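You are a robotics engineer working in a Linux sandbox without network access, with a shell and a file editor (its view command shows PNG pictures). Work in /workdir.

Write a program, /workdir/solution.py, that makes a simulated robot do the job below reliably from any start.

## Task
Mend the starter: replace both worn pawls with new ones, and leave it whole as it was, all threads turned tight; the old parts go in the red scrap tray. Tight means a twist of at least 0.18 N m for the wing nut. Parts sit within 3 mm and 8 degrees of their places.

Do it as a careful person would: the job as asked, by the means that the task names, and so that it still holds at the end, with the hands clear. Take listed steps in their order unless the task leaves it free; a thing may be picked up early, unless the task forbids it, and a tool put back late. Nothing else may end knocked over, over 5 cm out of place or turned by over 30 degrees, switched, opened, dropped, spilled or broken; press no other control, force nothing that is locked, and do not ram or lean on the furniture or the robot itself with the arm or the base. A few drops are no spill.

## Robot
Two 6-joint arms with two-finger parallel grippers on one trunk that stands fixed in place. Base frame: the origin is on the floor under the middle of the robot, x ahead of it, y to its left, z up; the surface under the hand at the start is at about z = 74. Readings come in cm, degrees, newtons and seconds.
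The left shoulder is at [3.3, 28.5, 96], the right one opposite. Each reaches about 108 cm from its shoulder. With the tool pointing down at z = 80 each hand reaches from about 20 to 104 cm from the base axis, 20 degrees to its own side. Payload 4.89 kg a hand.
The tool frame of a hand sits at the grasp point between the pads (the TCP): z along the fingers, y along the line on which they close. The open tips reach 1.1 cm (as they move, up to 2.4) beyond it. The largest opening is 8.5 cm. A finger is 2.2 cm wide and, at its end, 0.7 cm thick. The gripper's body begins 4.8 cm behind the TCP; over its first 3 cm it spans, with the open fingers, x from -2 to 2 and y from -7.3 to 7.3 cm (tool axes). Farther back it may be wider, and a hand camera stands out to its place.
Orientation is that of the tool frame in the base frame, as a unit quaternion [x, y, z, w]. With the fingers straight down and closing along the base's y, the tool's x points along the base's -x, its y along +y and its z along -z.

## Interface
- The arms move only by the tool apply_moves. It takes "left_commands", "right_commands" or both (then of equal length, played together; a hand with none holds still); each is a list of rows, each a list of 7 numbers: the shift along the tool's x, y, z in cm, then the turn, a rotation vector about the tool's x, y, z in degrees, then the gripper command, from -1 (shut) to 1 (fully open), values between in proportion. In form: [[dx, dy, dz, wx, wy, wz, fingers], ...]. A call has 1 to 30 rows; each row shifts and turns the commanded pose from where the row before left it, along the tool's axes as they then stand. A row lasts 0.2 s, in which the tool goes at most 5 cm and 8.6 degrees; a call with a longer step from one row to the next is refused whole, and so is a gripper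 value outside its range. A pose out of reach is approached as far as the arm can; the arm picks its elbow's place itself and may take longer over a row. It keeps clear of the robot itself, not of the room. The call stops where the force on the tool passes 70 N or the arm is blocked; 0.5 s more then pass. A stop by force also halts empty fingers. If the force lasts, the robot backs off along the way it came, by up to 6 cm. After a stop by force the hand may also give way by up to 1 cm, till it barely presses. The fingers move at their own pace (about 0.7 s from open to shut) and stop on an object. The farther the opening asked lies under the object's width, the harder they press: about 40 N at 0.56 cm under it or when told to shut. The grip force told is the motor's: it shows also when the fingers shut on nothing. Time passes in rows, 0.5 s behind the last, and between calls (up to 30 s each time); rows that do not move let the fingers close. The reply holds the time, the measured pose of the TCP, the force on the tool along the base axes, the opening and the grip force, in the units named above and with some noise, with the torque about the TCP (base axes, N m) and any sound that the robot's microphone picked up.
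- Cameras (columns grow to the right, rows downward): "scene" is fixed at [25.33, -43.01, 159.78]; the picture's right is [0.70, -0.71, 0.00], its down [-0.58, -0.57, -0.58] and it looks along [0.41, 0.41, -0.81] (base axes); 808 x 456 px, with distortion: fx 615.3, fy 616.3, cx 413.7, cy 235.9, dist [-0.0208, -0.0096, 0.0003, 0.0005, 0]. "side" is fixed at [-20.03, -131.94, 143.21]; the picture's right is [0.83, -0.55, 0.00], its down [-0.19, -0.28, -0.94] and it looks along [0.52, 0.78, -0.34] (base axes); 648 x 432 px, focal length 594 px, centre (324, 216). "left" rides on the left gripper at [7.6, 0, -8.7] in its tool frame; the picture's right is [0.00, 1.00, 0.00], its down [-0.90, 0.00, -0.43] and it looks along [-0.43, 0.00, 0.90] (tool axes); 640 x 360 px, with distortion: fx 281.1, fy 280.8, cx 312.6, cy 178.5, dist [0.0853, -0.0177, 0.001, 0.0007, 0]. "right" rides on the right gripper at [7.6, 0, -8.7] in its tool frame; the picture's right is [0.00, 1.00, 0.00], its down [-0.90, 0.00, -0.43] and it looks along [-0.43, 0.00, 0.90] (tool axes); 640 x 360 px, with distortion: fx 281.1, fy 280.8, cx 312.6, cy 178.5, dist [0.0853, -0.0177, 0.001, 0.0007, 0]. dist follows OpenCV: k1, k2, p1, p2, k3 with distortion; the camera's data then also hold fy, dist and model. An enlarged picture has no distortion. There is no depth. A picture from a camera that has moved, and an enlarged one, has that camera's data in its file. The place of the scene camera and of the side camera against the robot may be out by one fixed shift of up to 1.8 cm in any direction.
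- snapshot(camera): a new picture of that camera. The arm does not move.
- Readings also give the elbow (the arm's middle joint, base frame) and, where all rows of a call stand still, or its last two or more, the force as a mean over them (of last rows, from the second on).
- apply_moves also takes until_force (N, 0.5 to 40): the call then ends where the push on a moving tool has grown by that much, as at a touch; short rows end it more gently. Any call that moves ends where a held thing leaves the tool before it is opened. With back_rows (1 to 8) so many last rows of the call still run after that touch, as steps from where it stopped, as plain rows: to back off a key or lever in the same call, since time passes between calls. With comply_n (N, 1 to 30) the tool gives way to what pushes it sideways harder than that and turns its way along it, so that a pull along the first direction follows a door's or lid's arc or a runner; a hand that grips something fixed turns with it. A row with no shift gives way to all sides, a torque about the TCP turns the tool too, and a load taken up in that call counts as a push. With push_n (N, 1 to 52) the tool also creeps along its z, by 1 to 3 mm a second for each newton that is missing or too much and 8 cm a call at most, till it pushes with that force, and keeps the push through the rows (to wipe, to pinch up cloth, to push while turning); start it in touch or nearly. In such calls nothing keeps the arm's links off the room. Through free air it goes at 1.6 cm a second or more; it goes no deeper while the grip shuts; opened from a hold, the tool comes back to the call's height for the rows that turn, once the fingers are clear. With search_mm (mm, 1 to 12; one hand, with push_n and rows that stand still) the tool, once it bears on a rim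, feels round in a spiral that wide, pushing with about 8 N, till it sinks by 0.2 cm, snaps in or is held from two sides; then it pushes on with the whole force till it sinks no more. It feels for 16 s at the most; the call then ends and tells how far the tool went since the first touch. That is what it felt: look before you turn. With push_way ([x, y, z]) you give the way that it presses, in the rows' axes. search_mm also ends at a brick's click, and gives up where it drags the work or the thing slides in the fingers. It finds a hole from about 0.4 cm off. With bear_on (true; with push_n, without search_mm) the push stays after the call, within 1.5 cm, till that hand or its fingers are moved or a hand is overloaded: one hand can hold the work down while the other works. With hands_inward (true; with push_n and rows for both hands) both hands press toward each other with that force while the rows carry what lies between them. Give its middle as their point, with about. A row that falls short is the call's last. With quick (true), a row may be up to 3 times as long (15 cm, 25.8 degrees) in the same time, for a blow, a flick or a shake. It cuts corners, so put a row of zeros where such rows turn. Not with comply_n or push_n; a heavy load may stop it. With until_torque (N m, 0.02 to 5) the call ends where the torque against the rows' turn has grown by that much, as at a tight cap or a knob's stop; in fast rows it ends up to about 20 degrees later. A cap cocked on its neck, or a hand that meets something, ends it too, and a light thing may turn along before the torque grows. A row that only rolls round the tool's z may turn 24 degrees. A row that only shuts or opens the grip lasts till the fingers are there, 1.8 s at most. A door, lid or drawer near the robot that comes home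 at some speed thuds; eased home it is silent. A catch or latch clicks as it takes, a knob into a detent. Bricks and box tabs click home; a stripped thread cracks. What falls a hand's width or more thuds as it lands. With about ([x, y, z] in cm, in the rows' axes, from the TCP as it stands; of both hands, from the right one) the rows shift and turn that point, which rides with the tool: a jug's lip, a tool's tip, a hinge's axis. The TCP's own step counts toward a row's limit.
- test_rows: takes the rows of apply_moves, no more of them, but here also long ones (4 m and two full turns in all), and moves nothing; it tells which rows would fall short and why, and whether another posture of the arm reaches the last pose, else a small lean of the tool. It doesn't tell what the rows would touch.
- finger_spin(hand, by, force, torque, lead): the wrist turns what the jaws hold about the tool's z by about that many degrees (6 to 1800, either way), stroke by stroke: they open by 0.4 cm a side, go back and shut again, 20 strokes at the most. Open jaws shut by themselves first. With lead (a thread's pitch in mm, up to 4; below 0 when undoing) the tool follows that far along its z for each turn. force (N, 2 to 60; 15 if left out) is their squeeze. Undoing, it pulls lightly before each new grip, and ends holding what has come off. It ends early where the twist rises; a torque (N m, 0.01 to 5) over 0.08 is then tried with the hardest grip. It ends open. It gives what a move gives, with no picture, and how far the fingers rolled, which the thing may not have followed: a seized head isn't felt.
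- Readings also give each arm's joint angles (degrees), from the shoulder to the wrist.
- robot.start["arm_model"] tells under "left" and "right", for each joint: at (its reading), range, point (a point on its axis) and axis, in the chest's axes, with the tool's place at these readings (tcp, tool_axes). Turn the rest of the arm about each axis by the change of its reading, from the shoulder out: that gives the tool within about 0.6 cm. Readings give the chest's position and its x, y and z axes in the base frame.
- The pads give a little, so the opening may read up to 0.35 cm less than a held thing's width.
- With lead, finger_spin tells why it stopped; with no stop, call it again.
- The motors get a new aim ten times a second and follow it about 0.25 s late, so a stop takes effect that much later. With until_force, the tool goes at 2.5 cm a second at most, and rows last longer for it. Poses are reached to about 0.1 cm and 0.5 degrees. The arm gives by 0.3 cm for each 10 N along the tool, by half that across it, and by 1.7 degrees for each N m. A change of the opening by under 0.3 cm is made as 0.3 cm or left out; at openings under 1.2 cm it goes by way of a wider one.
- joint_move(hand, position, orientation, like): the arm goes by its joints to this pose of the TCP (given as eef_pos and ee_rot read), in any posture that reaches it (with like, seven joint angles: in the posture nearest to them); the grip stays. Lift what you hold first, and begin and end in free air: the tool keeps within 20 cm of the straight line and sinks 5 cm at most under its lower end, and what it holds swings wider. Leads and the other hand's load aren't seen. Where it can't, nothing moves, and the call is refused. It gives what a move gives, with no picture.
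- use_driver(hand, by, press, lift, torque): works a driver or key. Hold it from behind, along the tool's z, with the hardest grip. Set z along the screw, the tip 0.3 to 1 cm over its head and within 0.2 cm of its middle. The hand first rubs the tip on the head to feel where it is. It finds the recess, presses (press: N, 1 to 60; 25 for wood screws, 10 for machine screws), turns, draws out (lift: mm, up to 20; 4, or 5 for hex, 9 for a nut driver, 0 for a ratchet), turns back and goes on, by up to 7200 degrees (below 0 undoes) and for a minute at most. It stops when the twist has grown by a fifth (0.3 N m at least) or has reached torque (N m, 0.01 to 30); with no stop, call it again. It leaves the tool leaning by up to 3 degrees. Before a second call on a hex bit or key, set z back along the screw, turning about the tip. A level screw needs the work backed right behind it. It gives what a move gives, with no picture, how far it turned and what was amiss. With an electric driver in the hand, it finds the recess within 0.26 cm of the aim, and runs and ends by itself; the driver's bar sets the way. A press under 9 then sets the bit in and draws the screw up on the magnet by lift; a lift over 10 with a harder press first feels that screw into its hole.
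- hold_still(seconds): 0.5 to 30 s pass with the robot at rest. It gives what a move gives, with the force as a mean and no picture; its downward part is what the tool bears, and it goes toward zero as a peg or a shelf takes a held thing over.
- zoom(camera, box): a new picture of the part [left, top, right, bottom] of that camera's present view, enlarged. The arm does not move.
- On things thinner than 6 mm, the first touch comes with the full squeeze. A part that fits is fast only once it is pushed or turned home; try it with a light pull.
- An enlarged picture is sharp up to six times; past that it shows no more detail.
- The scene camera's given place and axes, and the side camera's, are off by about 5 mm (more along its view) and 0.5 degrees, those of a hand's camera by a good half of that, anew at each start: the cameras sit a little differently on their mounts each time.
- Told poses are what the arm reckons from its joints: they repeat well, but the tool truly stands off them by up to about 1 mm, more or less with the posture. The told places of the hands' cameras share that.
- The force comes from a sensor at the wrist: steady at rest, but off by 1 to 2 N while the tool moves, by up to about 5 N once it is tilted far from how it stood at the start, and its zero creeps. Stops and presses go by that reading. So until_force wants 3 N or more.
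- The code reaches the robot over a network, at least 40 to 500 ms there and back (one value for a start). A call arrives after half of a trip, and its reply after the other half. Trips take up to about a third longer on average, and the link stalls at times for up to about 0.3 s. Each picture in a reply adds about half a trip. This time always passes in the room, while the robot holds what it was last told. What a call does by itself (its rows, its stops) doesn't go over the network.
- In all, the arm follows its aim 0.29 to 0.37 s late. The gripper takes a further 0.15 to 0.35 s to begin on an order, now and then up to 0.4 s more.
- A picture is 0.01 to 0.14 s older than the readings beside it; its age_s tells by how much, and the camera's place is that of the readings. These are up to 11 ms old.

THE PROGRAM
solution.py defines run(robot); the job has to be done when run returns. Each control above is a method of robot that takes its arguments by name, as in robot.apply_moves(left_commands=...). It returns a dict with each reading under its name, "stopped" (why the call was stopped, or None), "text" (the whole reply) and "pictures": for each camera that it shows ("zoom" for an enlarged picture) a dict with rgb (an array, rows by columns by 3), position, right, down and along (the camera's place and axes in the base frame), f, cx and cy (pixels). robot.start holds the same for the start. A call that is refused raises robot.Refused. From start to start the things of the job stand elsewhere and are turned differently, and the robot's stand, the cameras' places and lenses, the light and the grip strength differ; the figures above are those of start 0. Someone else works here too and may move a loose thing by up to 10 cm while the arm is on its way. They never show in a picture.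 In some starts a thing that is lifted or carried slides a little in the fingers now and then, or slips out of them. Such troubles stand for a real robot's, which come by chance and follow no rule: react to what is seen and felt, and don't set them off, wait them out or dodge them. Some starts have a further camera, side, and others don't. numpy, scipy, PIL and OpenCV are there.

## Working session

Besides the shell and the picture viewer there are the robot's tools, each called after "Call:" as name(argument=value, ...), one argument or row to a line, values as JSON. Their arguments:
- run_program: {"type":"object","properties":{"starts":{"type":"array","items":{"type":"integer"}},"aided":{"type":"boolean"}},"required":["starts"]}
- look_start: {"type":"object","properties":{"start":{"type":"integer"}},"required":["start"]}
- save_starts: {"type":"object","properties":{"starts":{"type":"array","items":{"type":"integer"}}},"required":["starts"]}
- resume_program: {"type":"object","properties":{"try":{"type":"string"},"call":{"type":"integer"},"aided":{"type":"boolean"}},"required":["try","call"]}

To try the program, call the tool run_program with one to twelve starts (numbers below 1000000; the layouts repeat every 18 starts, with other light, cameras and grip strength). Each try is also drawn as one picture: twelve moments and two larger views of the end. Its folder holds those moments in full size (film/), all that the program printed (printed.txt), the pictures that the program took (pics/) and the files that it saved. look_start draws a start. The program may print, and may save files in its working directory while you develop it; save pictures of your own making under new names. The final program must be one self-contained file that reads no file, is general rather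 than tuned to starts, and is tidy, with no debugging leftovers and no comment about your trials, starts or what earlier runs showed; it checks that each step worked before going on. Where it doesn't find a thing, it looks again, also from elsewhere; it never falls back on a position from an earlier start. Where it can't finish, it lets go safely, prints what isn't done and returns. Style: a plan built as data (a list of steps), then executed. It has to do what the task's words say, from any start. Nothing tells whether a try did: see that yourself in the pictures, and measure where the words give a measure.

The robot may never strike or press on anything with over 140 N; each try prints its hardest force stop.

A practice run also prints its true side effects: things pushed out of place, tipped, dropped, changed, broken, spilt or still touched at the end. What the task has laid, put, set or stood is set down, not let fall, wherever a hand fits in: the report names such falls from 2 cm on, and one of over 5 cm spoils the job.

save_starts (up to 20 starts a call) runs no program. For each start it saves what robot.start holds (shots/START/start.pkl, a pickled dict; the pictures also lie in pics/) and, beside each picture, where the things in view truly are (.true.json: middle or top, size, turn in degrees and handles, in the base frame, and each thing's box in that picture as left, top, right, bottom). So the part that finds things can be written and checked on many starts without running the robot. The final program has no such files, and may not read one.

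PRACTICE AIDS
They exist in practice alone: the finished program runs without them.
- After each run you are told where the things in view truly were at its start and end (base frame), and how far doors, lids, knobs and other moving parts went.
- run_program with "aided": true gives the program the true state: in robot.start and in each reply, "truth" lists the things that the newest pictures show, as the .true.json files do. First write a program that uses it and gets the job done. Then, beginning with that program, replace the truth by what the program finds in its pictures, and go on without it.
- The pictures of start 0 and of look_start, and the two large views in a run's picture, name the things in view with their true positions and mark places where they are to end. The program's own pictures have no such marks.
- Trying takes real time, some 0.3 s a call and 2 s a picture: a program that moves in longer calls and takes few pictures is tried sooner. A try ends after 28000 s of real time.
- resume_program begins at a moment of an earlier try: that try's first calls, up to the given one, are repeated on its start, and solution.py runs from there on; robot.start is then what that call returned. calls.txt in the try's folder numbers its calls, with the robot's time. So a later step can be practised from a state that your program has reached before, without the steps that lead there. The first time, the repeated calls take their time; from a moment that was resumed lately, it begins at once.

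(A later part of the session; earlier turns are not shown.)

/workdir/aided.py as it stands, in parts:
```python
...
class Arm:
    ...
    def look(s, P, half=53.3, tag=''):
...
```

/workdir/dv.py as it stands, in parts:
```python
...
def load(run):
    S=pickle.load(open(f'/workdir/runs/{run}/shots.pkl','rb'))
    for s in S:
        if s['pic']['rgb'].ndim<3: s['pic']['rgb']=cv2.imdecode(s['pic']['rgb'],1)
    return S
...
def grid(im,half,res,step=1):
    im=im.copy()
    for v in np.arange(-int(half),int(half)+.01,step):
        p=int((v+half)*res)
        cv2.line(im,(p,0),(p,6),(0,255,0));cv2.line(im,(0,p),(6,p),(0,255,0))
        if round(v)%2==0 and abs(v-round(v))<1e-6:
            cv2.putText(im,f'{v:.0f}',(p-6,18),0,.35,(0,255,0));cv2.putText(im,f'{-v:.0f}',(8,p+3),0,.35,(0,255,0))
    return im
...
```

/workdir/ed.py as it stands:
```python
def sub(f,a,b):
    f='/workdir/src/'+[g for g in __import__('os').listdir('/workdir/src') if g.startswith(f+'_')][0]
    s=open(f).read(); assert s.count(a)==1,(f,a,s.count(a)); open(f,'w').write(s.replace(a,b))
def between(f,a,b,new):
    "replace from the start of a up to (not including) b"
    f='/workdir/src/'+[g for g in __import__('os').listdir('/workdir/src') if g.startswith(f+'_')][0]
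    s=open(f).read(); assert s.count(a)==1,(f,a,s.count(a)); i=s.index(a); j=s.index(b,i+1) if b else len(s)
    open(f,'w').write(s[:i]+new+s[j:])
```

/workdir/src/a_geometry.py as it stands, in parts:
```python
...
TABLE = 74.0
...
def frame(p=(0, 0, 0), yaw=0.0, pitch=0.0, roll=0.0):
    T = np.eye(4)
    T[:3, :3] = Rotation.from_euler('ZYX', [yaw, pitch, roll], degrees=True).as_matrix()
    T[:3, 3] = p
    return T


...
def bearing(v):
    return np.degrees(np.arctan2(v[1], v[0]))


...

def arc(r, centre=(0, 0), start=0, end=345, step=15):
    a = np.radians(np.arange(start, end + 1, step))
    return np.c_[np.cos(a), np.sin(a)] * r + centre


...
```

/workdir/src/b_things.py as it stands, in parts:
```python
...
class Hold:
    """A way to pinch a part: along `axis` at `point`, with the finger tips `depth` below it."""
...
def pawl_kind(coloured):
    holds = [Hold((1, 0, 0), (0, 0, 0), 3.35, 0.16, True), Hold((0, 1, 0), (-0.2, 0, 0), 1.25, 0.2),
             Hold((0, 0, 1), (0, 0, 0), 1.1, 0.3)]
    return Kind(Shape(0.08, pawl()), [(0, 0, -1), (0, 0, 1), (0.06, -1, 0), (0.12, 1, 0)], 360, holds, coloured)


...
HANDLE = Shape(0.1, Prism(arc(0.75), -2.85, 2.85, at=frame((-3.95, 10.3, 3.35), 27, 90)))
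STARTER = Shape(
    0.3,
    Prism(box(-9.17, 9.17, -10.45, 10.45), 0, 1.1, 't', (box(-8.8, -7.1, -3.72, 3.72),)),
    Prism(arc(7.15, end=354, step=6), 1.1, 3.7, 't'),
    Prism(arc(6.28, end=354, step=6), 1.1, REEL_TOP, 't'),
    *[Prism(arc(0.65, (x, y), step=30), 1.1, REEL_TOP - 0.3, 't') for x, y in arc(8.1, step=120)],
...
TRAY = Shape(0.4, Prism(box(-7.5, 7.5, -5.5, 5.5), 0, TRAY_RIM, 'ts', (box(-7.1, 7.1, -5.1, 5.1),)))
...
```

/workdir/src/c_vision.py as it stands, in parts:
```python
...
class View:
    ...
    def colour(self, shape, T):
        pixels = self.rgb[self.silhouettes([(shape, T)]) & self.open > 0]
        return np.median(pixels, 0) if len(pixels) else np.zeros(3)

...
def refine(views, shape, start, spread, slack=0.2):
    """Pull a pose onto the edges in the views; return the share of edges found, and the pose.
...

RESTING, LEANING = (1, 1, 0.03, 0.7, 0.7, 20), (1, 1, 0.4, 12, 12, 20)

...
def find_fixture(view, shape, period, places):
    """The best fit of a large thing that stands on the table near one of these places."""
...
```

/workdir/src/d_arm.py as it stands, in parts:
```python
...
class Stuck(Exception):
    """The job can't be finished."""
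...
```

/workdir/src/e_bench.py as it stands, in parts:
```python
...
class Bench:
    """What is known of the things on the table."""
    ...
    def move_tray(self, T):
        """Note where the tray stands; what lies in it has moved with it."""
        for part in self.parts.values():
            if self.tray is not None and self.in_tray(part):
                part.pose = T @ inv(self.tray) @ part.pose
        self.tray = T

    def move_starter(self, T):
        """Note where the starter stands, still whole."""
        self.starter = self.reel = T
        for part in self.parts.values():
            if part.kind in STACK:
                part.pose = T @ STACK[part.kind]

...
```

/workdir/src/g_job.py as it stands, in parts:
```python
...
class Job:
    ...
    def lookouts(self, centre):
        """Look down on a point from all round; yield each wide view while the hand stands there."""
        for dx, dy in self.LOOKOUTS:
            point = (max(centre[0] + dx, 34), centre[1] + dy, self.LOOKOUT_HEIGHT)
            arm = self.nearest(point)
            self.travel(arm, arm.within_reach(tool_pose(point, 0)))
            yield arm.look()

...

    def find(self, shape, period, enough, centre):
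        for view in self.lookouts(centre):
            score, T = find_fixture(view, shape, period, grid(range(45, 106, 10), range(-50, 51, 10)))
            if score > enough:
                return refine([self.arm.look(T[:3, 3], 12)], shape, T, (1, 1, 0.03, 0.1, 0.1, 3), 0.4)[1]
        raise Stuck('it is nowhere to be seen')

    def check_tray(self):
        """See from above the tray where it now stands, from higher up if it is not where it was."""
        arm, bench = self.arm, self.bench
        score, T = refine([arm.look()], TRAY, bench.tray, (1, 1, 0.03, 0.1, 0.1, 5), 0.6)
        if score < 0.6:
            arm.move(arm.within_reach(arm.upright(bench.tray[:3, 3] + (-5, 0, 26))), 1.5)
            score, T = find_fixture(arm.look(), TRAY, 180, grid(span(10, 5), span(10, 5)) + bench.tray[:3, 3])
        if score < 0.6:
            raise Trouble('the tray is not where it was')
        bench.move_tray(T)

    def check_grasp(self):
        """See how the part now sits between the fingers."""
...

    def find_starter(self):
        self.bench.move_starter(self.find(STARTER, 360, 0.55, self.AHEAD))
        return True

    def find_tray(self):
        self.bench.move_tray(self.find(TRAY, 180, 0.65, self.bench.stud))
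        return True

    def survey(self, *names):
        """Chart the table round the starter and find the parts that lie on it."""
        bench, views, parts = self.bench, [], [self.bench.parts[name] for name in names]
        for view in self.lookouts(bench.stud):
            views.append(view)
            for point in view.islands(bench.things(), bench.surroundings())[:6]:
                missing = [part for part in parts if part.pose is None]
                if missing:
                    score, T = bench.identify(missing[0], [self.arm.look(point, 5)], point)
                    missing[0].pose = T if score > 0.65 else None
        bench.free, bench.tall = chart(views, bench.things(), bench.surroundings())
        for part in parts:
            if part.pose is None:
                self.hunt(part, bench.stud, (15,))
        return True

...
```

```bash
cd /workdir; cat ed.py lg.py st.py rp.py; sed -n 1,60p dl.py; ls runs; ls runs/013_start8; du -sh runs; ls *.pkl -la
```

```text
def sub(f,a,b):
    f='/workdir/src/'+[g for g in __import__('os').listdir('/workdir/src') if g.startswith(f+'_')][0]
    s=open(f).read(); assert s.count(a)==1,(f,a,s.count(a)); open(f,'w').write(s.replace(a,b))
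def between(f,a,b,new):
    "replace from the start of a up to (not including) b"
    f='/workdir/src/'+[g for g in __import__('os').listdir('/workdir/src') if g.startswith(f+'_')][0]
    s=open(f).read(); assert s.count(a)==1,(f,a,s.count(a)); i=s.index(a); j=s.index(b,i+1) if b else len(s)
    open(f,'w').write(s[:i]+new+s[j:])
"lg.py run [from to] : event log without routine lines; with a range all lines"
import sys,re
L=open(f'/workdir/runs/{sys.argv[1]}/log.txt').read().split('\n')
for l in L:
    m=re.match(r'\[\s*(\d+)',l); n=int(m[1]) if m else None
    if len(sys.argv)>2:
        if n is None or int(sys.argv[2])<=n<=int(sys.argv[3]):
            if len(sys.argv)>4 and ('    . ' in l or '  nut ' in l): continue
            print(re.sub(r' +',' ',l.replace('the force on the tool changed by as much as was asked','TOUCH').replace('; the commanded pose now','#').split('#')[0])[:210])
    elif re.search('TROUBLE|STUCK|HUNT|REFUSED|NONE|Error|Spot [^0]|False',l): print(re.sub(r' +',' ',l)[:170])
import sys,re,glob,pickle,numpy as np
for d in sorted(glob.glob(f'runs/{sys.argv[1]}_*'),key=lambda d:int(d.split('start')[1])):
    st,calls=pickle.load(open(d+'/calls.pkl','rb')); seq=[];cur=[];mz=[];F=0
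    for nm,kw,rep in calls:
        if nm!='apply_moves' or isinstance(rep,str): continue
        side='left' if 'left_commands' in kw else 'right'; g=kw[side+'_commands'][0][6]; w=rep[side+'_width']
        F=max(F,np.linalg.norm(rep[side+'_contact_force']))
        if g==-1: cur.append(w); mz.append(abs(rep[side+'_moment'][2])); gf=rep[side+'_gripper_force']
        elif cur:
            if cur[0]>3: seq.append(f'{cur[0]}>{cur[-1]}')
            cur=[]
    print(d[5:],'grip',gf,' '.join(seq),'Mz max',max(mz),'last',mz[-1],'F',round(F))
"replay a recorded run with its own solution.py (or the current src) up to a call"
import pickle, sys, numpy as np, glob, io
from PIL import Image
class Halt(BaseException): pass
class Replay:
    class Refused(Exception): pass
    def __init__(s, run, upto):
        s.dir=f'/workdir/runs/{run}'; s.start, s.calls = pickle.load(open(s.dir+'/calls.pkl','rb')); s.k=0; s.n=0; s.upto=upto
        s.pics=iter(sorted(glob.glob(s.dir+'/pics/*_zoom.png'),key=lambda f:int(f.split('/')[-1].split('_')[0])))
    def __getattr__(s, name):
        def call(**kw):
            if s.n>=s.upto or s.k>=len(s.calls): s.last=(name,kw); raise Halt
            nm, k0, rep = s.calls[s.k]; s.k+=1
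            if nm!=name: print('diverged at',s.n+1); raise Halt
            if isinstance(rep,str): raise s.Refused(rep)
            s.n+=1; rep=dict(rep)
            rep['pictures']={c:{**p,'rgb':np.array(Image.open(next(s.pics)).convert('RGB'))} for c,p in rep['pictures'].items()}
            return rep
        return call
def replay(run, upto, hook=None):
    G={'__name__':'rp'}; exec(compile(open(f'/workdir/runs/{run}/solution.py').read(),'sol','exec'),G)
    G['DEV'].update(log=io.StringIO(), replay=True); G['views']=[]
    G['spy'](G['Arm'],'look',lambda r,*a,**k:(G['views'].append((G['DEV']['n'],r)), G['views'].__delitem__(slice(0,-40))))
    if hook: hook(G)
    r=Replay(run,upto)
    try: G['run'](r)
    except Halt: pass
    return G, G['DEV']['job'], r
# dev loader
import glob, pickle, cv2, numpy as np
from PIL import Image
for _f in sorted(glob.glob('/workdir/src/[a-y]_*.py')): exec(compile(open(_f).read(), _f, 'exec'))
def load(run, name='shots.pkl'):
    S=pickle.load(open(f'/workdir/runs/{run}/{name}','rb'))
    for s in S:
        if s['pic']['rgb'].ndim<3: s['pic']['rgb']=cv2.imdecode(s['pic']['rgb'],1)
    return S
def undist(pic):
    if 'dist' in pic and np.any(pic['dist']):
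        K=np.array([[pic['f'],0,pic['cx']],[0,pic['fy'],pic['cy']],[0,0,1]]); K2=K.copy(); K2[1,1]=pic['f']
        pic=dict(pic); pic['rgb']=cv2.undistort(pic['rgb'],K,np.array(pic['dist']),None,K2); pic['dist']=[0]*5; pic['fy']=pic['f']
    return pic
def campose(pic):
    T=np.eye(4); T[:3]=np.c_[pic['right'],pic['down'],pic['along'],pic['position']]; return T
def toolpose(s):
    T=np.eye(4); T[:3,:3]=Rotation.from_quat(s['rot']).as_matrix(); T[:3,3]=s['pos']; return T
def draw(view, shape=None, T=None, edges=True, im=None, gain=1.0, col=(0,255,0)):
    im=(np.clip(view.rgb*gain,0,255).astype('u1') if im is None else im).copy()
    if edges: im[view.index(view.points)]=(255,0,255)
    if shape is not None:
        for u,v in view.outline(shape,T)[1]: cv2.circle(im,(int(round(u*8)),int(round(v*8))),8,col,-1,shift=3)
    return im
def ortho(view,T,half,res):
    n=int(2*half*res); a=(np.arange(n)+.5)/res-half
    X,Y=np.meshgrid(a,-a)
    uv=view.project(place(T,np.stack([X,Y,0*X],-1))).astype('f4')
    return cv2.remap(view.rgb,uv[...,0],uv[...,1],cv2.INTER_LINEAR)
def ticks(im,half,res,step=1,lines=False):
    im=im.copy()
    for v in span(half,step):
        p=int((v+half)*res); L=im.shape[0] if lines else 6
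        o=im.copy(); cv2.line(o,(p,0),(p,L),(0,255,0));cv2.line(o,(0,p),(L,p),(0,255,0)); im=cv2.addWeighted(o,.35 if lines else 1,im,.65 if lines else 0,0)
        if round(v/step)%2==0:
            cv2.putText(im,f'{v:g}',(p-6,18),0,.35,(0,255,0));cv2.putText(im,f'{-v:g}',(8,p+3),0,.35,(0,255,0))
    return im
def label(im,t):
    im=im.copy(); cv2.putText(im,t,(4,im.shape[0]-6),0,.5,(0,0,0),3); cv2.putText(im,t,(4,im.shape[0]-6),0,.5,(255,255,0),1); return im
def sheet(ims,cols,name='m',scale=1):
    if scale!=1: ims=[cv2.resize(i,None,fx=scale,fy=scale,interpolation=cv2.INTER_AREA) for i in ims]
    h=max(i.shape[0] for i in ims);w=max(i.shape[1] for i in ims)
    W=np.zeros((h*((len(ims)+cols-1)//cols),w*cols,3),'u1')
    for k,i in enumerate(ims): W[k//cols*h:k//cols*h+i.shape[0],k%cols*w:k%cols*w+i.shape[1]]=i
    Image.fromarray(W).save(f'/workdir/pics/{name}.png')
np.set_printoptions(precision=3,suppress=True,linewidth=170)
002_start0
003_start0
004_start0
005_start0
006_start0
007_start0
008_start0
009_start0
010_start1
010_start10
010_start11
010_start12
010_start2
010_start3
010_start4
010_start5
010_start6
010_start7
010_start8
010_start9
011_start0
011_start1
011_start12
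011_start13
011_start15
011_start16
011_start2
011_start3
011_start4
011_start5
011_start6
011_start9
012_start0
013_start1
013_start10
013_start11
013_start14
013_start2
013_start3
013_start4
013_start5
013_start6
013_start7
013_start8
013_start9
calls.pkl
calls.txt
film.png
log.txt
printed.txt
solution.py
444M	runs
-rw-r--r-- 1 agent agent 2617 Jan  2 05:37 cal011.pkl
-rw-r--r-- 1 agent agent 4117 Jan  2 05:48 mounts011.pkl
```

```bash
cd /workdir; python st.py 013; find runs -name "*.pkl" -size +1M | head -40; cat runs/013_start8/printed.txt | tail -20
```

```text
013_start1 grip 38.7 3.31>3.31 3.34>3.34 3.34>3.34 3.31>3.31 Mz max 0.35 last 0.24 F 4
013_start2 grip 25.6 3.36>3.36 3.32>3.32 3.36>3.36 3.36>3.36 Mz max 0.36 last 0.26 F 4
013_start3 grip 38.5 3.36>3.36 3.36>3.36 3.36>3.36 3.36>3.36 Mz max 0.45 last 0.24 F 8
013_start4 grip 22.2 3.36>3.15 3.36>3.36 3.36>3.36 3.36>3.31 Mz max 0.48 last 0.3 F 5
013_start5 grip 26.8 3.37>3.37 3.37>3.37 3.37>3.32 3.37>3.32 Mz max 0.31 last 0.24 F 7
013_start6 grip 21.5 3.32>3.32 3.35>3.35 3.35>3.35 3.35>3.35 Mz max 0.38 last 0.25 F 6
013_start7 grip 26.7 3.37>3.37 3.37>3.37 3.37>3.37 3.37>3.37 3.37>3.37 3.37>0.0 3.2>3.2 3.13>3.13 3.37>3.28 3.37>3.37 Mz max 0.4 last 0.27 F 11
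013_start8 grip 44.5 3.36>3.36 3.36>3.36 3.36>3.36 3.36>3.36 Mz max 0.09 last 0.02 F 7
013_start9 grip 25.4 3.36>3.04 3.36>3.36 3.36>3.36 3.36>3.36 Mz max 0.31 last 0.24 F 5
013_start10 grip 39.6 3.32>3.32 3.36>3.36 3.36>3.36 3.36>3.36 Mz max 0.51 last 0.26 F 6
013_start11 grip 22.9 3.36>3.36 3.36>3.36 3.36>3.36 3.36>3.36 Mz max 0.34 last 0.24 F 7
013_start14 grip 38.1 3.34>3.34 3.34>2.89 3.34>3.34 3.34>3.34 Mz max 0.43 last 0.27 F 8
runs/011_start15/shots.pkl
runs/011_start3/shots.pkl
runs/010_start5/shots.pkl
runs/013_start14/calls.pkl
runs/010_start7/shots.pkl
runs/013_start10/calls.pkl
runs/011_start16/shots.pkl
runs/010_start6/shots.pkl
runs/011_start6/shots.pkl
runs/010_start4/shots.pkl
runs/013_start4/calls.pkl
runs/010_start10/shots.pkl
runs/013_start3/calls.pkl
runs/011_start13/shots.pkl
runs/011_start1/shots.pkl
runs/013_start7/calls.pkl
runs/011_start5/shots.pkl
runs/010_start2/shots.pkl
runs/011_start4/shots.pkl
runs/013_start8/calls.pkl
runs/011_start0/shots.pkl
runs/010_start3/shots.pkl
runs/013_start6/calls.pkl
runs/012_start0/calls.pkl
runs/010_start12/shots.pkl
runs/011_start2/shots.pkl
runs/013_start9/calls.pkl
runs/013_start2/calls.pkl
runs/013_start5/calls.pkl
runs/010_start9/shots.pkl
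runs/013_start1/calls.pkl
runs/010_start8/shots.pkl
runs/011_start12/shots.pkl
runs/011_start9/shots.pkl
runs/010_start11/shots.pkl
runs/010_start1/shots.pkl
runs/013_start11/calls.pkl
put on the spring: stopped in row 7 (right hand): the force on the tool passed its limit at 95 N (the readings are from after the stop); the commanded pose is now the measured one
put on the spring: stopped in row 7 (right hand): the force on the tool passed its limit at 99 N (the readings are from after the stop); the commanded pose is now the measured one
put on the spring: stopped in row 7 (right hand): the force on the tool passed its limit at 83 N (the readings are from after the stop); the commanded pose is now the measured one
put on the spring: stopped in row 7 (right hand): the force on the tool passed its limit at 97 N (the readings are from after the stop); the commanded pose is now the measured one
put on the spring: stopped in row 7 (right hand): the force on the tool passed its limit at 99 N (the readings are from after the stop); the commanded pose is now the measured one
put on the spring: stopped in row 7 (right hand): the force on the tool passed its limit at 103 N (the readings are from after the stop); the commanded pose is now the measured one
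put on the spring: stopped in row 7 (right hand): the force on the tool passed its limit at 99 N (the readings are from after the stop); the commanded pose is now the measured one
put on the spring: stopped in row 7 (right hand): the force on the tool passed its limit at 83 N (the readings are from after the stop); the commanded pose is now the measured one
put on the spring: stopped in row 7 (right hand): the force on the tool passed its limit at 109 N (the readings are from after the stop); the commanded pose is now the measured one
put on the spring: stopped in row 7 (right hand): the force on the tool passed its limit at 108 N (the readings are from after the stop); the commanded pose is now the measured one
put on the spring: it slipped out of the fingers
put on the spring: stopped in row 5 (right hand): the force on the tool passed its limit at 112 N (the readings are from after the stop); the commanded pose is now the measured one
Not done: put on the spring; screw the wing nut on tight
calls 447 time 802.0 cpu 46
```

```bash
cd /workdir; cat > t13.py <<'E'
import sys,re,glob,pickle,numpy as np
for d in sorted(glob.glob(f'runs/{sys.argv[1]}_*'),key=lambda d:int(d.split('start')[1])):
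    st,calls=pickle.load(open(d+'/calls.pkl','rb')); cur=[]
    for k,(nm,kw,rep) in enumerate(calls):
        if nm!='apply_moves' or isinstance(rep,str): continue
        side='left' if 'left_commands' in kw else 'right'; g=kw[side+'_commands'][0][6]; w=rep[side+'_width']
        if g==-1: cur.append((k,rep['time_s'],w))
        elif cur:
            if 3<cur[0][2]<3.6 and abs(cur[0][2]-cur[-1][2])>0.04: print(d[5:],cur[0][0],' '.join(f'{t-cur[0][1]:.0f}s:{w}' for _,t,w in cur))
            cur=[]
E
python t13.py 013
```

```text
013_start4 175 0s:3.36 2s:3.36 4s:3.36 9s:3.2 11s:3.2 17s:3.15
013_start4 234 0s:3.36 2s:3.36 3s:3.36 8s:3.36 9s:3.36 16s:3.36 22s:3.31 24s:3.31
013_start5 207 0s:3.37 1s:3.37 3s:3.37 7s:3.37 9s:3.37 15s:3.37 20s:3.32 21s:3.32
013_start5 229 0s:3.37 1s:3.37 3s:3.37 7s:3.37 8s:3.37 9s:3.37 14s:3.32
013_start7 255 0s:3.37 1s:3.37 2s:3.37 9s:2.92 10s:2.92 12s:2.92 14s:0.0 15s:0.0 16s:0.0
013_start7 302 0s:3.37 1s:3.37 2s:3.37 8s:3.28 9s:3.28 13s:3.28
013_start9 176 0s:3.36 1s:3.36 3s:3.36 9s:3.04 10s:3.04 16s:3.04
013_start14 196 0s:3.34 1s:3.34 2s:3.34 9s:2.89 10s:2.89 15s:2.89
```

```bash
cd /workdir; cat > e1.py <<'E'
from ed import *
sub('a','''def arc(r''','''def standing(T):
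    """The nearest pose that stands level on the table."""
    return frame((*T[:2, 3], TABLE), bearing(T[:3, 0]))


def arc(r''')
sub('b','''    holds = [Hold((1, 0, 0), (0, 0, 0), 3.35, 0.16, True), Hold((0, 1, 0), (-0.2, 0, 0), 1.25, 0.2),
             Hold((0, 0, 1), (0, 0, 0), 1.1, 0.3)]''','''    holds = [Hold((0.985, -0.174, 0), (0.01, -0.18, 0), 3.39, 0.16, True),
             Hold((0, 1, 0), (-0.2, 0, 0), 1.25, 0.2), Hold((0, 0, 1), (0, 0, 0), 1.1, 0.3)]''')
between('g','    def find(self, shape','    def check_tray','''    def fixtures(self, shape, period, centre):
        """Yield likely poses of a large thing, each with a closer view of it, from one lookout after another."""
        for view in self.lookouts(centre):
            score, T = find_fixture(view, shape, period, grid(range(45, 106, 10), range(-50, 51, 10)))
            if score > Bench.LIKELY:
                view = self.arm.look(T[:3, 3], 13)
                yield view, standing(refine([view], shape, T, STANDING, 0.4)[1])
        raise Stuck('it is nowhere to be seen')

''')
between('g','    def find_starter','    def survey','''    def find_starter(self):
        """Find the starter, and by its pull handle which way round it stands."""
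        for view, T in self.fixtures(STARTER, 360, self.AHEAD):
            score, yaw = max((refine([view], HANDLE, T @ frame(yaw=yaw), (0.3, 0.3, 0.1, 0.5, 0.5, 1), 0.4)[0], yaw)
                             for yaw in (0, 180))
            if score > 0.3:
                self.bench.move_starter(standing(refine([view], STARTER, T @ frame(yaw=yaw), STANDING, 0.4)[1]))
                return True

    def find_tray(self):
        for view, T in self.fixtures(TRAY, 180, self.bench.stud):
            red, green, _ = view.colour(TRAY, T)
            if red > 2 * green:
                self.bench.move_tray(T)
                return True

''')
sub('c','RESTING, LEANING = (1, 1, 0.03, 0.7, 0.7, 20), (1, 1, 0.4, 12, 12, 20)','STANDING, RESTING, LEANING = (1, 1, 0.03, 0.1, 0.1, 4), (1, 1, 0.03, 0.7, 0.7, 20), (1, 1, 0.4, 12, 12, 20)')
sub('g','''bench.tray, (1, 1, 0.03, 0.1, 0.1, 5), 0.6)''','bench.tray, STANDING, 0.6)')
sub('g','''        bench.move_tray(T)

    def check_grasp''','''        bench.move_tray(standing(T))

    def check_grasp''')
E
python e1.py; python lg.py 013_start7 230 262; python lg.py 013_start7 296 312
```

```text
[230 440] . l 2 [78.01, 7.57, 81.05] q7 39.9 w 4.44 F [0.6, 0.4, -0.3] Mz -0.03 
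[232 443] . l 11 [78.08, 7.56, 81.03] q7 -40.2 w 4.44 F [0.1, 0.4, 0.3] Mz -0.03 
[233 443] identify worn pawl 2 at [78. 7.6 74.5] 0.96 [78.06 7.56 74.52] yaw 104 tilt 0 | true [78.1, 7.6, 74.5] yaw 105.0 tilt 0 err [-0.04 -0.04 0.02]
[233 443] CHOOSE left Tray w 3.35 4.45 tool [77.19 7.34 76.64] [ 14.24 -25. ] held [ 0.08 -0. 2.3 ] True
[234 446] . l 10 [77.16, 7.28, 80.47] q7 32.2 w 4.44 F [0.9, 0.5, -0.1] Mz -0.02 
[235 449] . l 8 {'until_force': 8} [77.15, 7.29, 76.6] q7 32.1 w 4.44 F [0.6, 0.7, 0.7] Mz -0.05 
[236 451] . l 2 [77.15, 7.29, 76.59] q7 32.1 w 3.37 F [0.9, 0.5, 0.9] Mz -0.02 
[237 452] . l 3 {'until_force': 15} [77.16, 7.35, 77.07] q7 32.0 w 3.37 F [0.8, 0.4, 0.0] Mz 0.0 
[238 454] . l 4 [77.19, 7.34, 80.49] q7 32.1 w 3.37 F [0.9, 1.0, -0.5] Mz -0.04 
[239 459] . l 21 [100.49, 15.54, 80.35] q7 0.1 w 3.37 F [0.5, -0.7, 0.3] Mz 0.06 
[240 459] tray [99.19 16.55 73.95] yaw 98 tilt 0
[241 460] . l 1 [100.48, 15.55, 80.35] q7 0.1 w 3.37 F [0.5, -1.0, 0.2] Mz 0.08 
[242 466] . l 27 {'until_force': 4} [100.49, 15.55, 76.87] q7 0.1 w 3.37 F [1.2, -0.1, 1.8] Mz 0.04 ["stopped in row 27 (left hand): TOUCH
[242 466] lowered -0.05
[243 467] . l 2 [100.49, 15.55, 76.87] q7 0.1 w 4.44 F [1.1, 0.4, 0.8] Mz -0.02 
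[244 469] . l 5 [100.51, 15.54, 81.01] q7 0.1 w 4.44 F [1.0, 0.1, 0.6] Mz -0.03 
[245 471] . l 8 [93.12, 17.84, 81.41] q7 38.9 w 4.44 F [1.0, 0.4, -0.6] Mz -0.02 
[247 475] . l 11 [93.13, 17.85, 81.46] q7 -41.2 w 4.44 F [0.6, 0.5, -0.5] Mz -0.03 
[248 475] identify worn pawl 2 at [101.8 15.4 75. ] 0.93 [101.95 15.35 74.9 ] yaw 77 tilt 180 | true [101.9, 15.3, 74.9] yaw 84.0 tilt 0 err [ 0.05 0.05 -0. ]
[248 475] ===== fit the first new pawl
[249 481] . l 23 [45.08, 42.3, 103.02] q7 -20.7 w 4.44 F [0.4, 0.4, -0.5] Mz -0.03 
[250 484] . r 13 [75.12, -45.06, 80.95] q7 -40.2 w 4.44 F [-1.2, 0.5, -0.2] Mz -0.01 
[252 487] . r 11 [75.11, -45.08, 80.98] q7 40.1 w 4.44 F [-0.4, -0.7, 0.0] Mz 0.01 
[253 487] identify new pawl 2 at [ 75.2 -45.1 74.6] 0.98 [ 75.23 -45.19 74.55] yaw -74 tilt 0 | true [75.2, -45.2, 74.5] yaw -74.0 tilt 0 err [0.03 0.01 0.05]
[253 487] CHOOSE right Seat w 3.35 4.45 tool [ 75.23 -45.19 76.68] [16.07 -0. ] held [0. 0. 2.13] True
[254 491] . r 10 [75.17, -45.12, 80.12] q7 -29.8 w 4.44 F [-0.2, 0.3, 0.6] Mz -0.01 
[255 493] . r 7 {'until_force': 8} [75.14, -45.14, 76.68] q7 -29.7 w 4.44 F [-0.6, -0.6, 0.7] Mz 0.0 
[256 495] . r 2 [75.14, -45.14, 76.69] q7 -29.7 w 3.37 F [-0.9, -0.3, 0.7] Mz -0.01 
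[257 497] . r 3 {'until_force': 15} [75.19, -45.15, 77.09] q7 -29.7 w 3.37 F [-0.4, 0.2, -0.3] Mz -0.02 
[258 498] . r 1 [75.18, -45.14, 78.05] q7 -29.7 w 3.37 F [0.0, -0.2, 0.2] Mz -0.03 
[259 504] . r 29 [86.48, -12.44, 82.73] q7 -78.8 w 2.92 F [-0.9, -0.1, 0.3] Mz 0.0 
[259 504] held was [0. 0. 2.13] yaw -90 tilt 180
[260 504] held [0.05 0.08 3.34] yaw -90 tilt 138 lean 42 | true [86.6, -12.4, 80.5] yaw -27.0 tilt 1 err [-0.2 -0.08 -1.11]
[260 504] TROUBLE it cannot be brought there as it is held
[261 506] . r 2 [86.47, -12.48, 82.73] q7 -78.8 w 2.92 F [-0.7, 0.2, 0.4] Mz 0.01 
[262 507] . r 2 [86.48, -12.49, 84.06] q7 -78.8 w 2.92 F [-0.4, 0.7, 0.1] Mz -0.01 

[296 567] . r 4 [78.05, -29.14, 80.0] q7 50.6 w 4.49 F [-0.3, -1.4, 3.5] Mz -0.09 
[297 570] . r 11 [78.0, -27.09, 81.23] q7 39.9 w 4.49 F [-0.5, -0.3, 0.1] Mz -0.02 
[299 574] . r 11 [77.98, -27.08, 81.16] q7 -40.1 w 4.49 F [-1.0, -0.9, 0.4] Mz 0.0 
[300 574] identify new pawl 2 at [ 78. -27. 74.7] 0.99 [ 77.83 -26.75 74.54] yaw 167 tilt 0 | true [77.8, -26.8, 74.5] yaw 168.0 tilt 0 err [0.03 0.05 0.04]
[300 574] CHOOSE right Seat w 3.35 4.45 tool [ 77.83 -26.75 76.66] [77.36 -0. ] held [0. 0. 2.13] True
[301 576] . r 5 [77.76, -26.77, 80.14] q7 -75.9 w 4.49 F [-1.0, 0.7, -0.4] Mz 0.0 
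[302 578] . r 7 {'until_force': 8} [77.83, -26.78, 76.65] q7 -75.8 w 4.49 F [-0.3, 0.1, 0.9] Mz 0.02 
[303 580] . r 2 [77.83, -26.78, 76.65] q7 -75.8 w 3.37 F [-0.3, 0.1, 0.9] Mz 0.02 
[304 582] . r 3 {'until_force': 15} [77.82, -26.78, 77.06] q7 -75.8 w 3.37 F [-0.6, -0.4, 0.2] Mz 0.0 
[305 583] . r 2 [77.83, -26.79, 78.06] q7 -75.8 w 3.37 F [-0.2, 0.2, 0.3] Mz -0.01 
[306 588] . r 23 [86.5, -12.49, 82.71] q7 101.3 w 3.28 F [-1.4, 0.7, 0.1] Mz -0.01 
[306 588] held was [0. 0. 2.13] yaw 90 tilt 180
[307 588] held [-0.04 0.01 2.12] yaw 96 tilt 180 lean 0 | true [86.5, -12.5, 80.6] yaw -6.0 tilt 0 err [ 0.02 -0.03 -0.01]
[308 590] . r 1 [86.51, -12.48, 82.83] q7 95.7 w 3.28 F [-0.9, 0.3, 0.1] Mz 0.0 
[309 594] . r 17 {'until_force': 8} [86.49, -12.48, 80.88] q7 95.7 w 3.28 F [-1.4, 0.8, 1.2] Mz 0.0 ["stopped in row 17 (right hand): TOUCH
[309 594] lowered 0.0
[310 595] . r 2 [86.49, -12.48, 80.87] q7 95.7 w 4.49 F [-1.4, 0.5, 0.3] Mz 0.0 
[311 597] . r 7 [86.5, -12.47, 87.39] q7 95.7 w 4.49 F [-0.1, 0.4, -0.5] Mz -0.02 
[312 600] . r 8 [86.47, -12.46, 87.34] q7 39.8 w 4.49 F [-0.2, -0.3, 0.2] Mz -0.03 
```

```bash
cd /workdir; grep -h "held" runs/013_*/log.txt | grep -v CHOOSE | sed 's/  */ /g' | cut -c1-190 | awk 'NR<=400' | grep -A1 "held was" | grep -v "^--" | grep -v "held was" | awk '{print}' | cut -c1-175 | head -70
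```

```text
[221 499] held [ 0.03 -0.02 2.13] yaw 91 tilt 180 lean 0 | true [81.5, -2.5, 80.5] yaw 0.0 tilt 0 err [-0.04 -0.03 0.06]
[240 542] held [0.09 0.01 2.13] yaw -90 tilt 180 lean 0 | true [79.4, 2.5, 84.2] yaw 180.0 tilt 0 err [0.07 0.02 0.03]
[265 594] held [0.03 0. 2.24] yaw 165 tilt 179 lean -1 | true [80.5, 0.0, 84.7] yaw -37.0 tilt 1 err [ 0.02 -0.05 -0.02]
[286 638] held [0. 0. 1.91] yaw 180 tilt 180 lean 0 | true [80.3, 0.0, 84.7] yaw -43.0 tilt 0 err [ 0.06 -0.07 0.04]
[306 679] held [0.03 0.01 1.65] yaw -180 tilt 179 lean -1 | true [80.4, 0.0, 85.0] yaw 99.0 tilt 0 err [ 0.02 -0.12 0.04]
[218 448] held [ 0.05 -0.03 2.13] yaw 91 tilt 180 lean 0 | true [76.4, 7.6, 80.4] yaw 0.0 tilt 0 err [0.04 0.01 0.1 ]
[237 484] held [0.53 0.01 2.13] yaw -90 tilt 180 lean 0 | true [74.4, 12.5, 84.6] yaw 180.0 tilt 0 err [0. 0.05 0.01]
[262 536] held [ 0.04 -0.01 2.24] yaw 165 tilt 179 lean -1 | true [75.4, 9.9, 84.7] yaw -30.0 tilt 1 err [0.02 0.1 0.04]
[283 579] held [0. 0. 1.91] yaw 150 tilt 180 lean 0 | true [75.4, 9.9, 84.9] yaw -22.0 tilt 0 err [0.06 0.08 0.01]
[302 618] held [0.02 0.01 1.57] yaw -180 tilt 179 lean -1 | true [75.4, 10.0, 85.1] yaw 105.0 tilt 1 err [ 0.08 -0. 0.11]
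[215 448] held [-0.51 -0.02 2.13] yaw 91 tilt 180 lean 0 | true [86.5, -7.6, 84.1] yaw 0.0 tilt 0 err [0.1 0.03 0.05]
[235 490] held [-0.03 0.01 2.12] yaw -90 tilt 178 lean 1 | true [84.5, -2.6, 84.6] yaw 180.0 tilt 0 err [0.02 0.05 0.01]
[260 538] held [0.05 0.01 2.24] yaw -165 tilt 179 lean -1 | true [85.3, -5.1, 84.8] yaw -37.0 tilt 1 err [ 0.06 0.08 -0.09]
[281 580] held [ 0. -0. 1.91] yaw -150 tilt 180 lean 0 | true [85.4, -5.1, 84.9] yaw -36.0 tilt 0 err [0.02 0.03 0.02]
[300 616] held [-0.03 0. 1.67] yaw -180 tilt 179 lean -1 | true [85.4, -4.9, 85.0] yaw 136.0 tilt 1 err [ 0.06 -0.08 -0.04]
[235 418] held [-0.01 -0.03 2.13] yaw 90 tilt 180 lean 0 | true [66.4, 7.5, 80.6] yaw 0.0 tilt 0 err [ 0.02 -0.03 0.05]
[254 450] held [ 0.01 -0. 2.13] yaw -90 tilt 180 lean 0 | true [64.4, 12.5, 84.6] yaw 180.0 tilt 0 err [-0. -0.09 -0.03]
[279 493] held [ 0.03 -0.01 2.24] yaw 150 tilt 179 lean -1 | true [65.4, 10.0, 84.7] yaw -31.0 tilt 0 err [ 0.02 -0.1 -0.04]
[300 530] held [0. 0. 1.91] yaw 180 tilt 180 lean 0 | true [65.5, 10.0, 84.8] yaw -37.0 tilt 0 err [-0.01 -0.07 0.01]
[347 607] held [ 0.03 -0.01 1.65] yaw 180 tilt 180 lean 0 | true [65.4, 10.0, 85.0] yaw -77.0 tilt 1 err [ 0.02 -0.03 0.02]
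[221 432] held [0.04 0.02 2.13] yaw -90 tilt 180 lean 0 | true [76.5, -7.5, 80.6] yaw 0.0 tilt 0 err [-0.02 -0.05 -0.02]
[240 471] held [-0.07 -0.01 2.12] yaw 90 tilt 180 lean 0 | true [74.5, -2.5, 80.8] yaw 180.0 tilt 0 err [ 0.04 -0.01 -0.08]
[266 521] held [-0.04 0.02 2.24] yaw -150 tilt 179 lean -1 | true [75.5, -4.9, 84.7] yaw -29.0 tilt 0 err [-0.01 -0.06 -0.03]
[287 561] held [0. 0. 1.91] yaw -165 tilt 180 lean 0 | true [75.5, -4.9, 84.9] yaw -22.0 tilt 0 err [-0.01 -0.03 -0.04]
[306 596] held [0.02 0.01 1.59] yaw -180 tilt 177 lean -3 | true [75.4, -4.9, 84.9] yaw 138.0 tilt 1 err [ 0.1 -0.1 0.14]
[236 439] held [ 0.01 -0.01 2.13] yaw 90 tilt 180 lean 0 | true [76.5, 7.5, 80.6] yaw 0.0 tilt 0 err [-0.01 -0.06 -0.06]
[257 483] held [ 0.04 -0.02 2.13] yaw 90 tilt 180 lean 0 | true [74.4, 12.4, 84.6] yaw 180.0 tilt 0 err [ 0.02 0.03 -0. ]
[283 537] held [-0.03 -0. 2.25] yaw -180 tilt 179 lean -1 | true [75.5, 10.0, 84.6] yaw -30.0 tilt 0 err [0.05 0.01 0.04]
[304 575] held [-0. 0. 1.91] yaw 165 tilt 180 lean 0 | true [75.5, 10.0, 84.8] yaw -28.0 tilt 0 err [-0.06 -0.03 -0.01]
[323 608] held [0.05 0. 1.71] yaw 180 tilt 180 lean 0 | true [75.4, 10.0, 85.0] yaw 105.0 tilt 0 err [ 0.05 -0.05 0.01]
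[220 452] held [0.05 0.01 2.13] yaw -90 tilt 180 lean 0 | true [76.5, -2.6, 80.6] yaw 0.0 tilt 1 err [-0.02 -0.03 -0.01]
[239 489] held [ 0.02 -0.02 2.13] yaw 91 tilt 180 lean 0 | true [74.6, 2.5, 84.5] yaw 180.0 tilt 0 err [-0.02 -0.01 0. ]
[265 544] held [-0.04 -0.01 2.24] yaw -150 tilt 179 lean -1 | true [75.6, -0.1, 84.6] yaw -48.0 tilt 0 err [-0. 0.06 -0.02]
[286 586] held [0. 0. 1.91] yaw -165 tilt 180 lean 0 | true [75.5, -0.1, 84.9] yaw -30.0 tilt 0 err [ 0.01 0.04 -0.08]
[305 624] held [-0.01 -0. 1.69] yaw -180 tilt 180 lean 0 | true [75.5, -0.1, 85.1] yaw 142.0 tilt 0 err [ 0.01 0.08 -0.06]
[212 410] held [-0.02 -0.02 2.17] yaw 90 tilt 179 lean 1 | true [79.5, 12.5, 84.5] yaw 180.0 tilt 0 err [ 0.03 -0.03 -0.07]
[234 456] held [0.01 0.01 2.43] yaw -90 tilt 179 lean -1 | true [81.6, 7.4, 80.3] yaw -1.0 tilt 1 err [-0.02 0.01 -0.09]
[259 501] held [-0.03 -0.01 2.62] yaw 165 tilt 179 lean -1 | true [80.5, 10.0, 84.3] yaw -29.0 tilt 0 err [ 0.03 -0.03 -0.05]
[281 542] held [-0. 0. 1.91] yaw 180 tilt 180 lean 0 | true [80.5, 9.9, 84.9] yaw -30.0 tilt 0 err [-0.01 0.01 -0.03]
[300 577] held [ 0.02 -0. 1.7 ] yaw 180 tilt 179 lean -1 | true [80.5, 9.9, 85.0] yaw 106.0 tilt 0 err [-0.03 -0.02 0.05]
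[221 441] held [-0.04 -0.02 2.13] yaw 90 tilt 180 lean 0 | true [71.3, -7.4, 80.5] yaw 0.0 tilt 1 err [-0.01 -0.03 -0.01]
[242 489] held [-0.05 0.01 2.12] yaw -90 tilt 180 lean 0 | true [69.4, -2.6, 80.5] yaw 181.0 tilt 1 err [ 0.03 0.07 -0. ]
[266 534] held [-0.07 -0.01 2.24] yaw -180 tilt 180 lean 0 | true [70.5, -5.0, 84.7] yaw -19.0 tilt 1 err [0.03 0.06 0.01]
[287 575] held [0. 0. 1.91] yaw -165 tilt 180 lean 0 | true [70.5, -5.0, 84.8] yaw -24.0 tilt 0 err [0.02 0.08 0.02]
[306 611] held [-0.02 -0. 1.66] yaw 180 tilt 180 lean 0 | true [70.4, -5.0, 84.9] yaw 139.0 tilt 0 err [0.07 0.05 0.06]
[260 504] held [0.05 0.08 3.34] yaw -90 tilt 138 lean 42 | true [86.6, -12.4, 80.5] yaw -27.0 tilt 1 err [-0.2 -0.08 -1.11]
[307 588] held [-0.04 0.01 2.12] yaw 96 tilt 180 lean 0 | true [86.5, -12.5, 80.6] yaw -6.0 tilt 0 err [ 0.02 -0.03 -0.01]
[326 622] held [-0.02 0.02 2.24] yaw -90 tilt 180 lean 0 | true [84.4, -7.5, 84.2] yaw 180.0 tilt 0 err [ 0.04 0.02 -0.01]
[351 667] held [ 0.05 -0. 2.23] yaw -165 tilt 179 lean -1 | true [85.3, -10.1, 84.8] yaw -23.0 tilt 0 err [ 0.04 -0.02 -0.02]
[372 705] held [0. 0. 1.91] yaw 180 tilt 180 lean 0 | true [85.4, -10.0, 84.8] yaw -33.0 tilt 0 err [ 0.02 -0.02 0.05]
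[400 752] held [ 0.05 -0.01 1.88] yaw -180 tilt 180 lean 0 | true [85.5, -10.1, 84.9] yaw 133.0 tilt 0 err [ 0.01 0.06 -0.05]
[222 421] held [-0.03 -0. 2.13] yaw 90 tilt 180 lean 0 | true [79.4, -7.4, 84.5] yaw 180.0 tilt 1 err [ 0.03 -0.05 0.09]
[242 459] held [-0.04 0.01 2.12] yaw -90 tilt 180 lean 0 | true [81.5, -12.4, 80.6] yaw 0.0 tilt 0 err [ 0.03 -0. 0.02]
[266 500] held [-0.02 0. 2.23] yaw -180 tilt 179 lean -1 | true [80.4, -10.0, 84.7] yaw -28.0 tilt 0 err [ 0.07 0.03 -0.03]
[221 433] held [-0.07 0.01 2.12] yaw -90 tilt 180 lean 0 | true [66.5, -7.5, 80.6] yaw 0.0 tilt 0 err [-0.02 0.05 -0.01]
[240 470] held [-0.08 -0.02 2.05] yaw 91 tilt 179 lean 0 | true [64.4, -2.3, 80.5] yaw 180.0 tilt 0 err [ 0.06 -0.07 0.12]
[264 511] held [-0.03 0.01 2.25] yaw -165 tilt 179 lean -1 | true [65.6, -5.0, 84.6] yaw -20.0 tilt 0 err [-0.02 0.05 0.06]
[286 557] held [0. 0. 1.91] yaw 165 tilt 180 lean 0 | true [65.5, -5.0, 84.8] yaw -33.0 tilt 0 err [ 0.01 -0.02 -0.02]
[307 602] held [0.06 0. 1.65] yaw 180 tilt 180 lean 0 | true [65.5, -5.2, 85.1] yaw 141.0 tilt 1 err [0.07 0.07 0.01]
```

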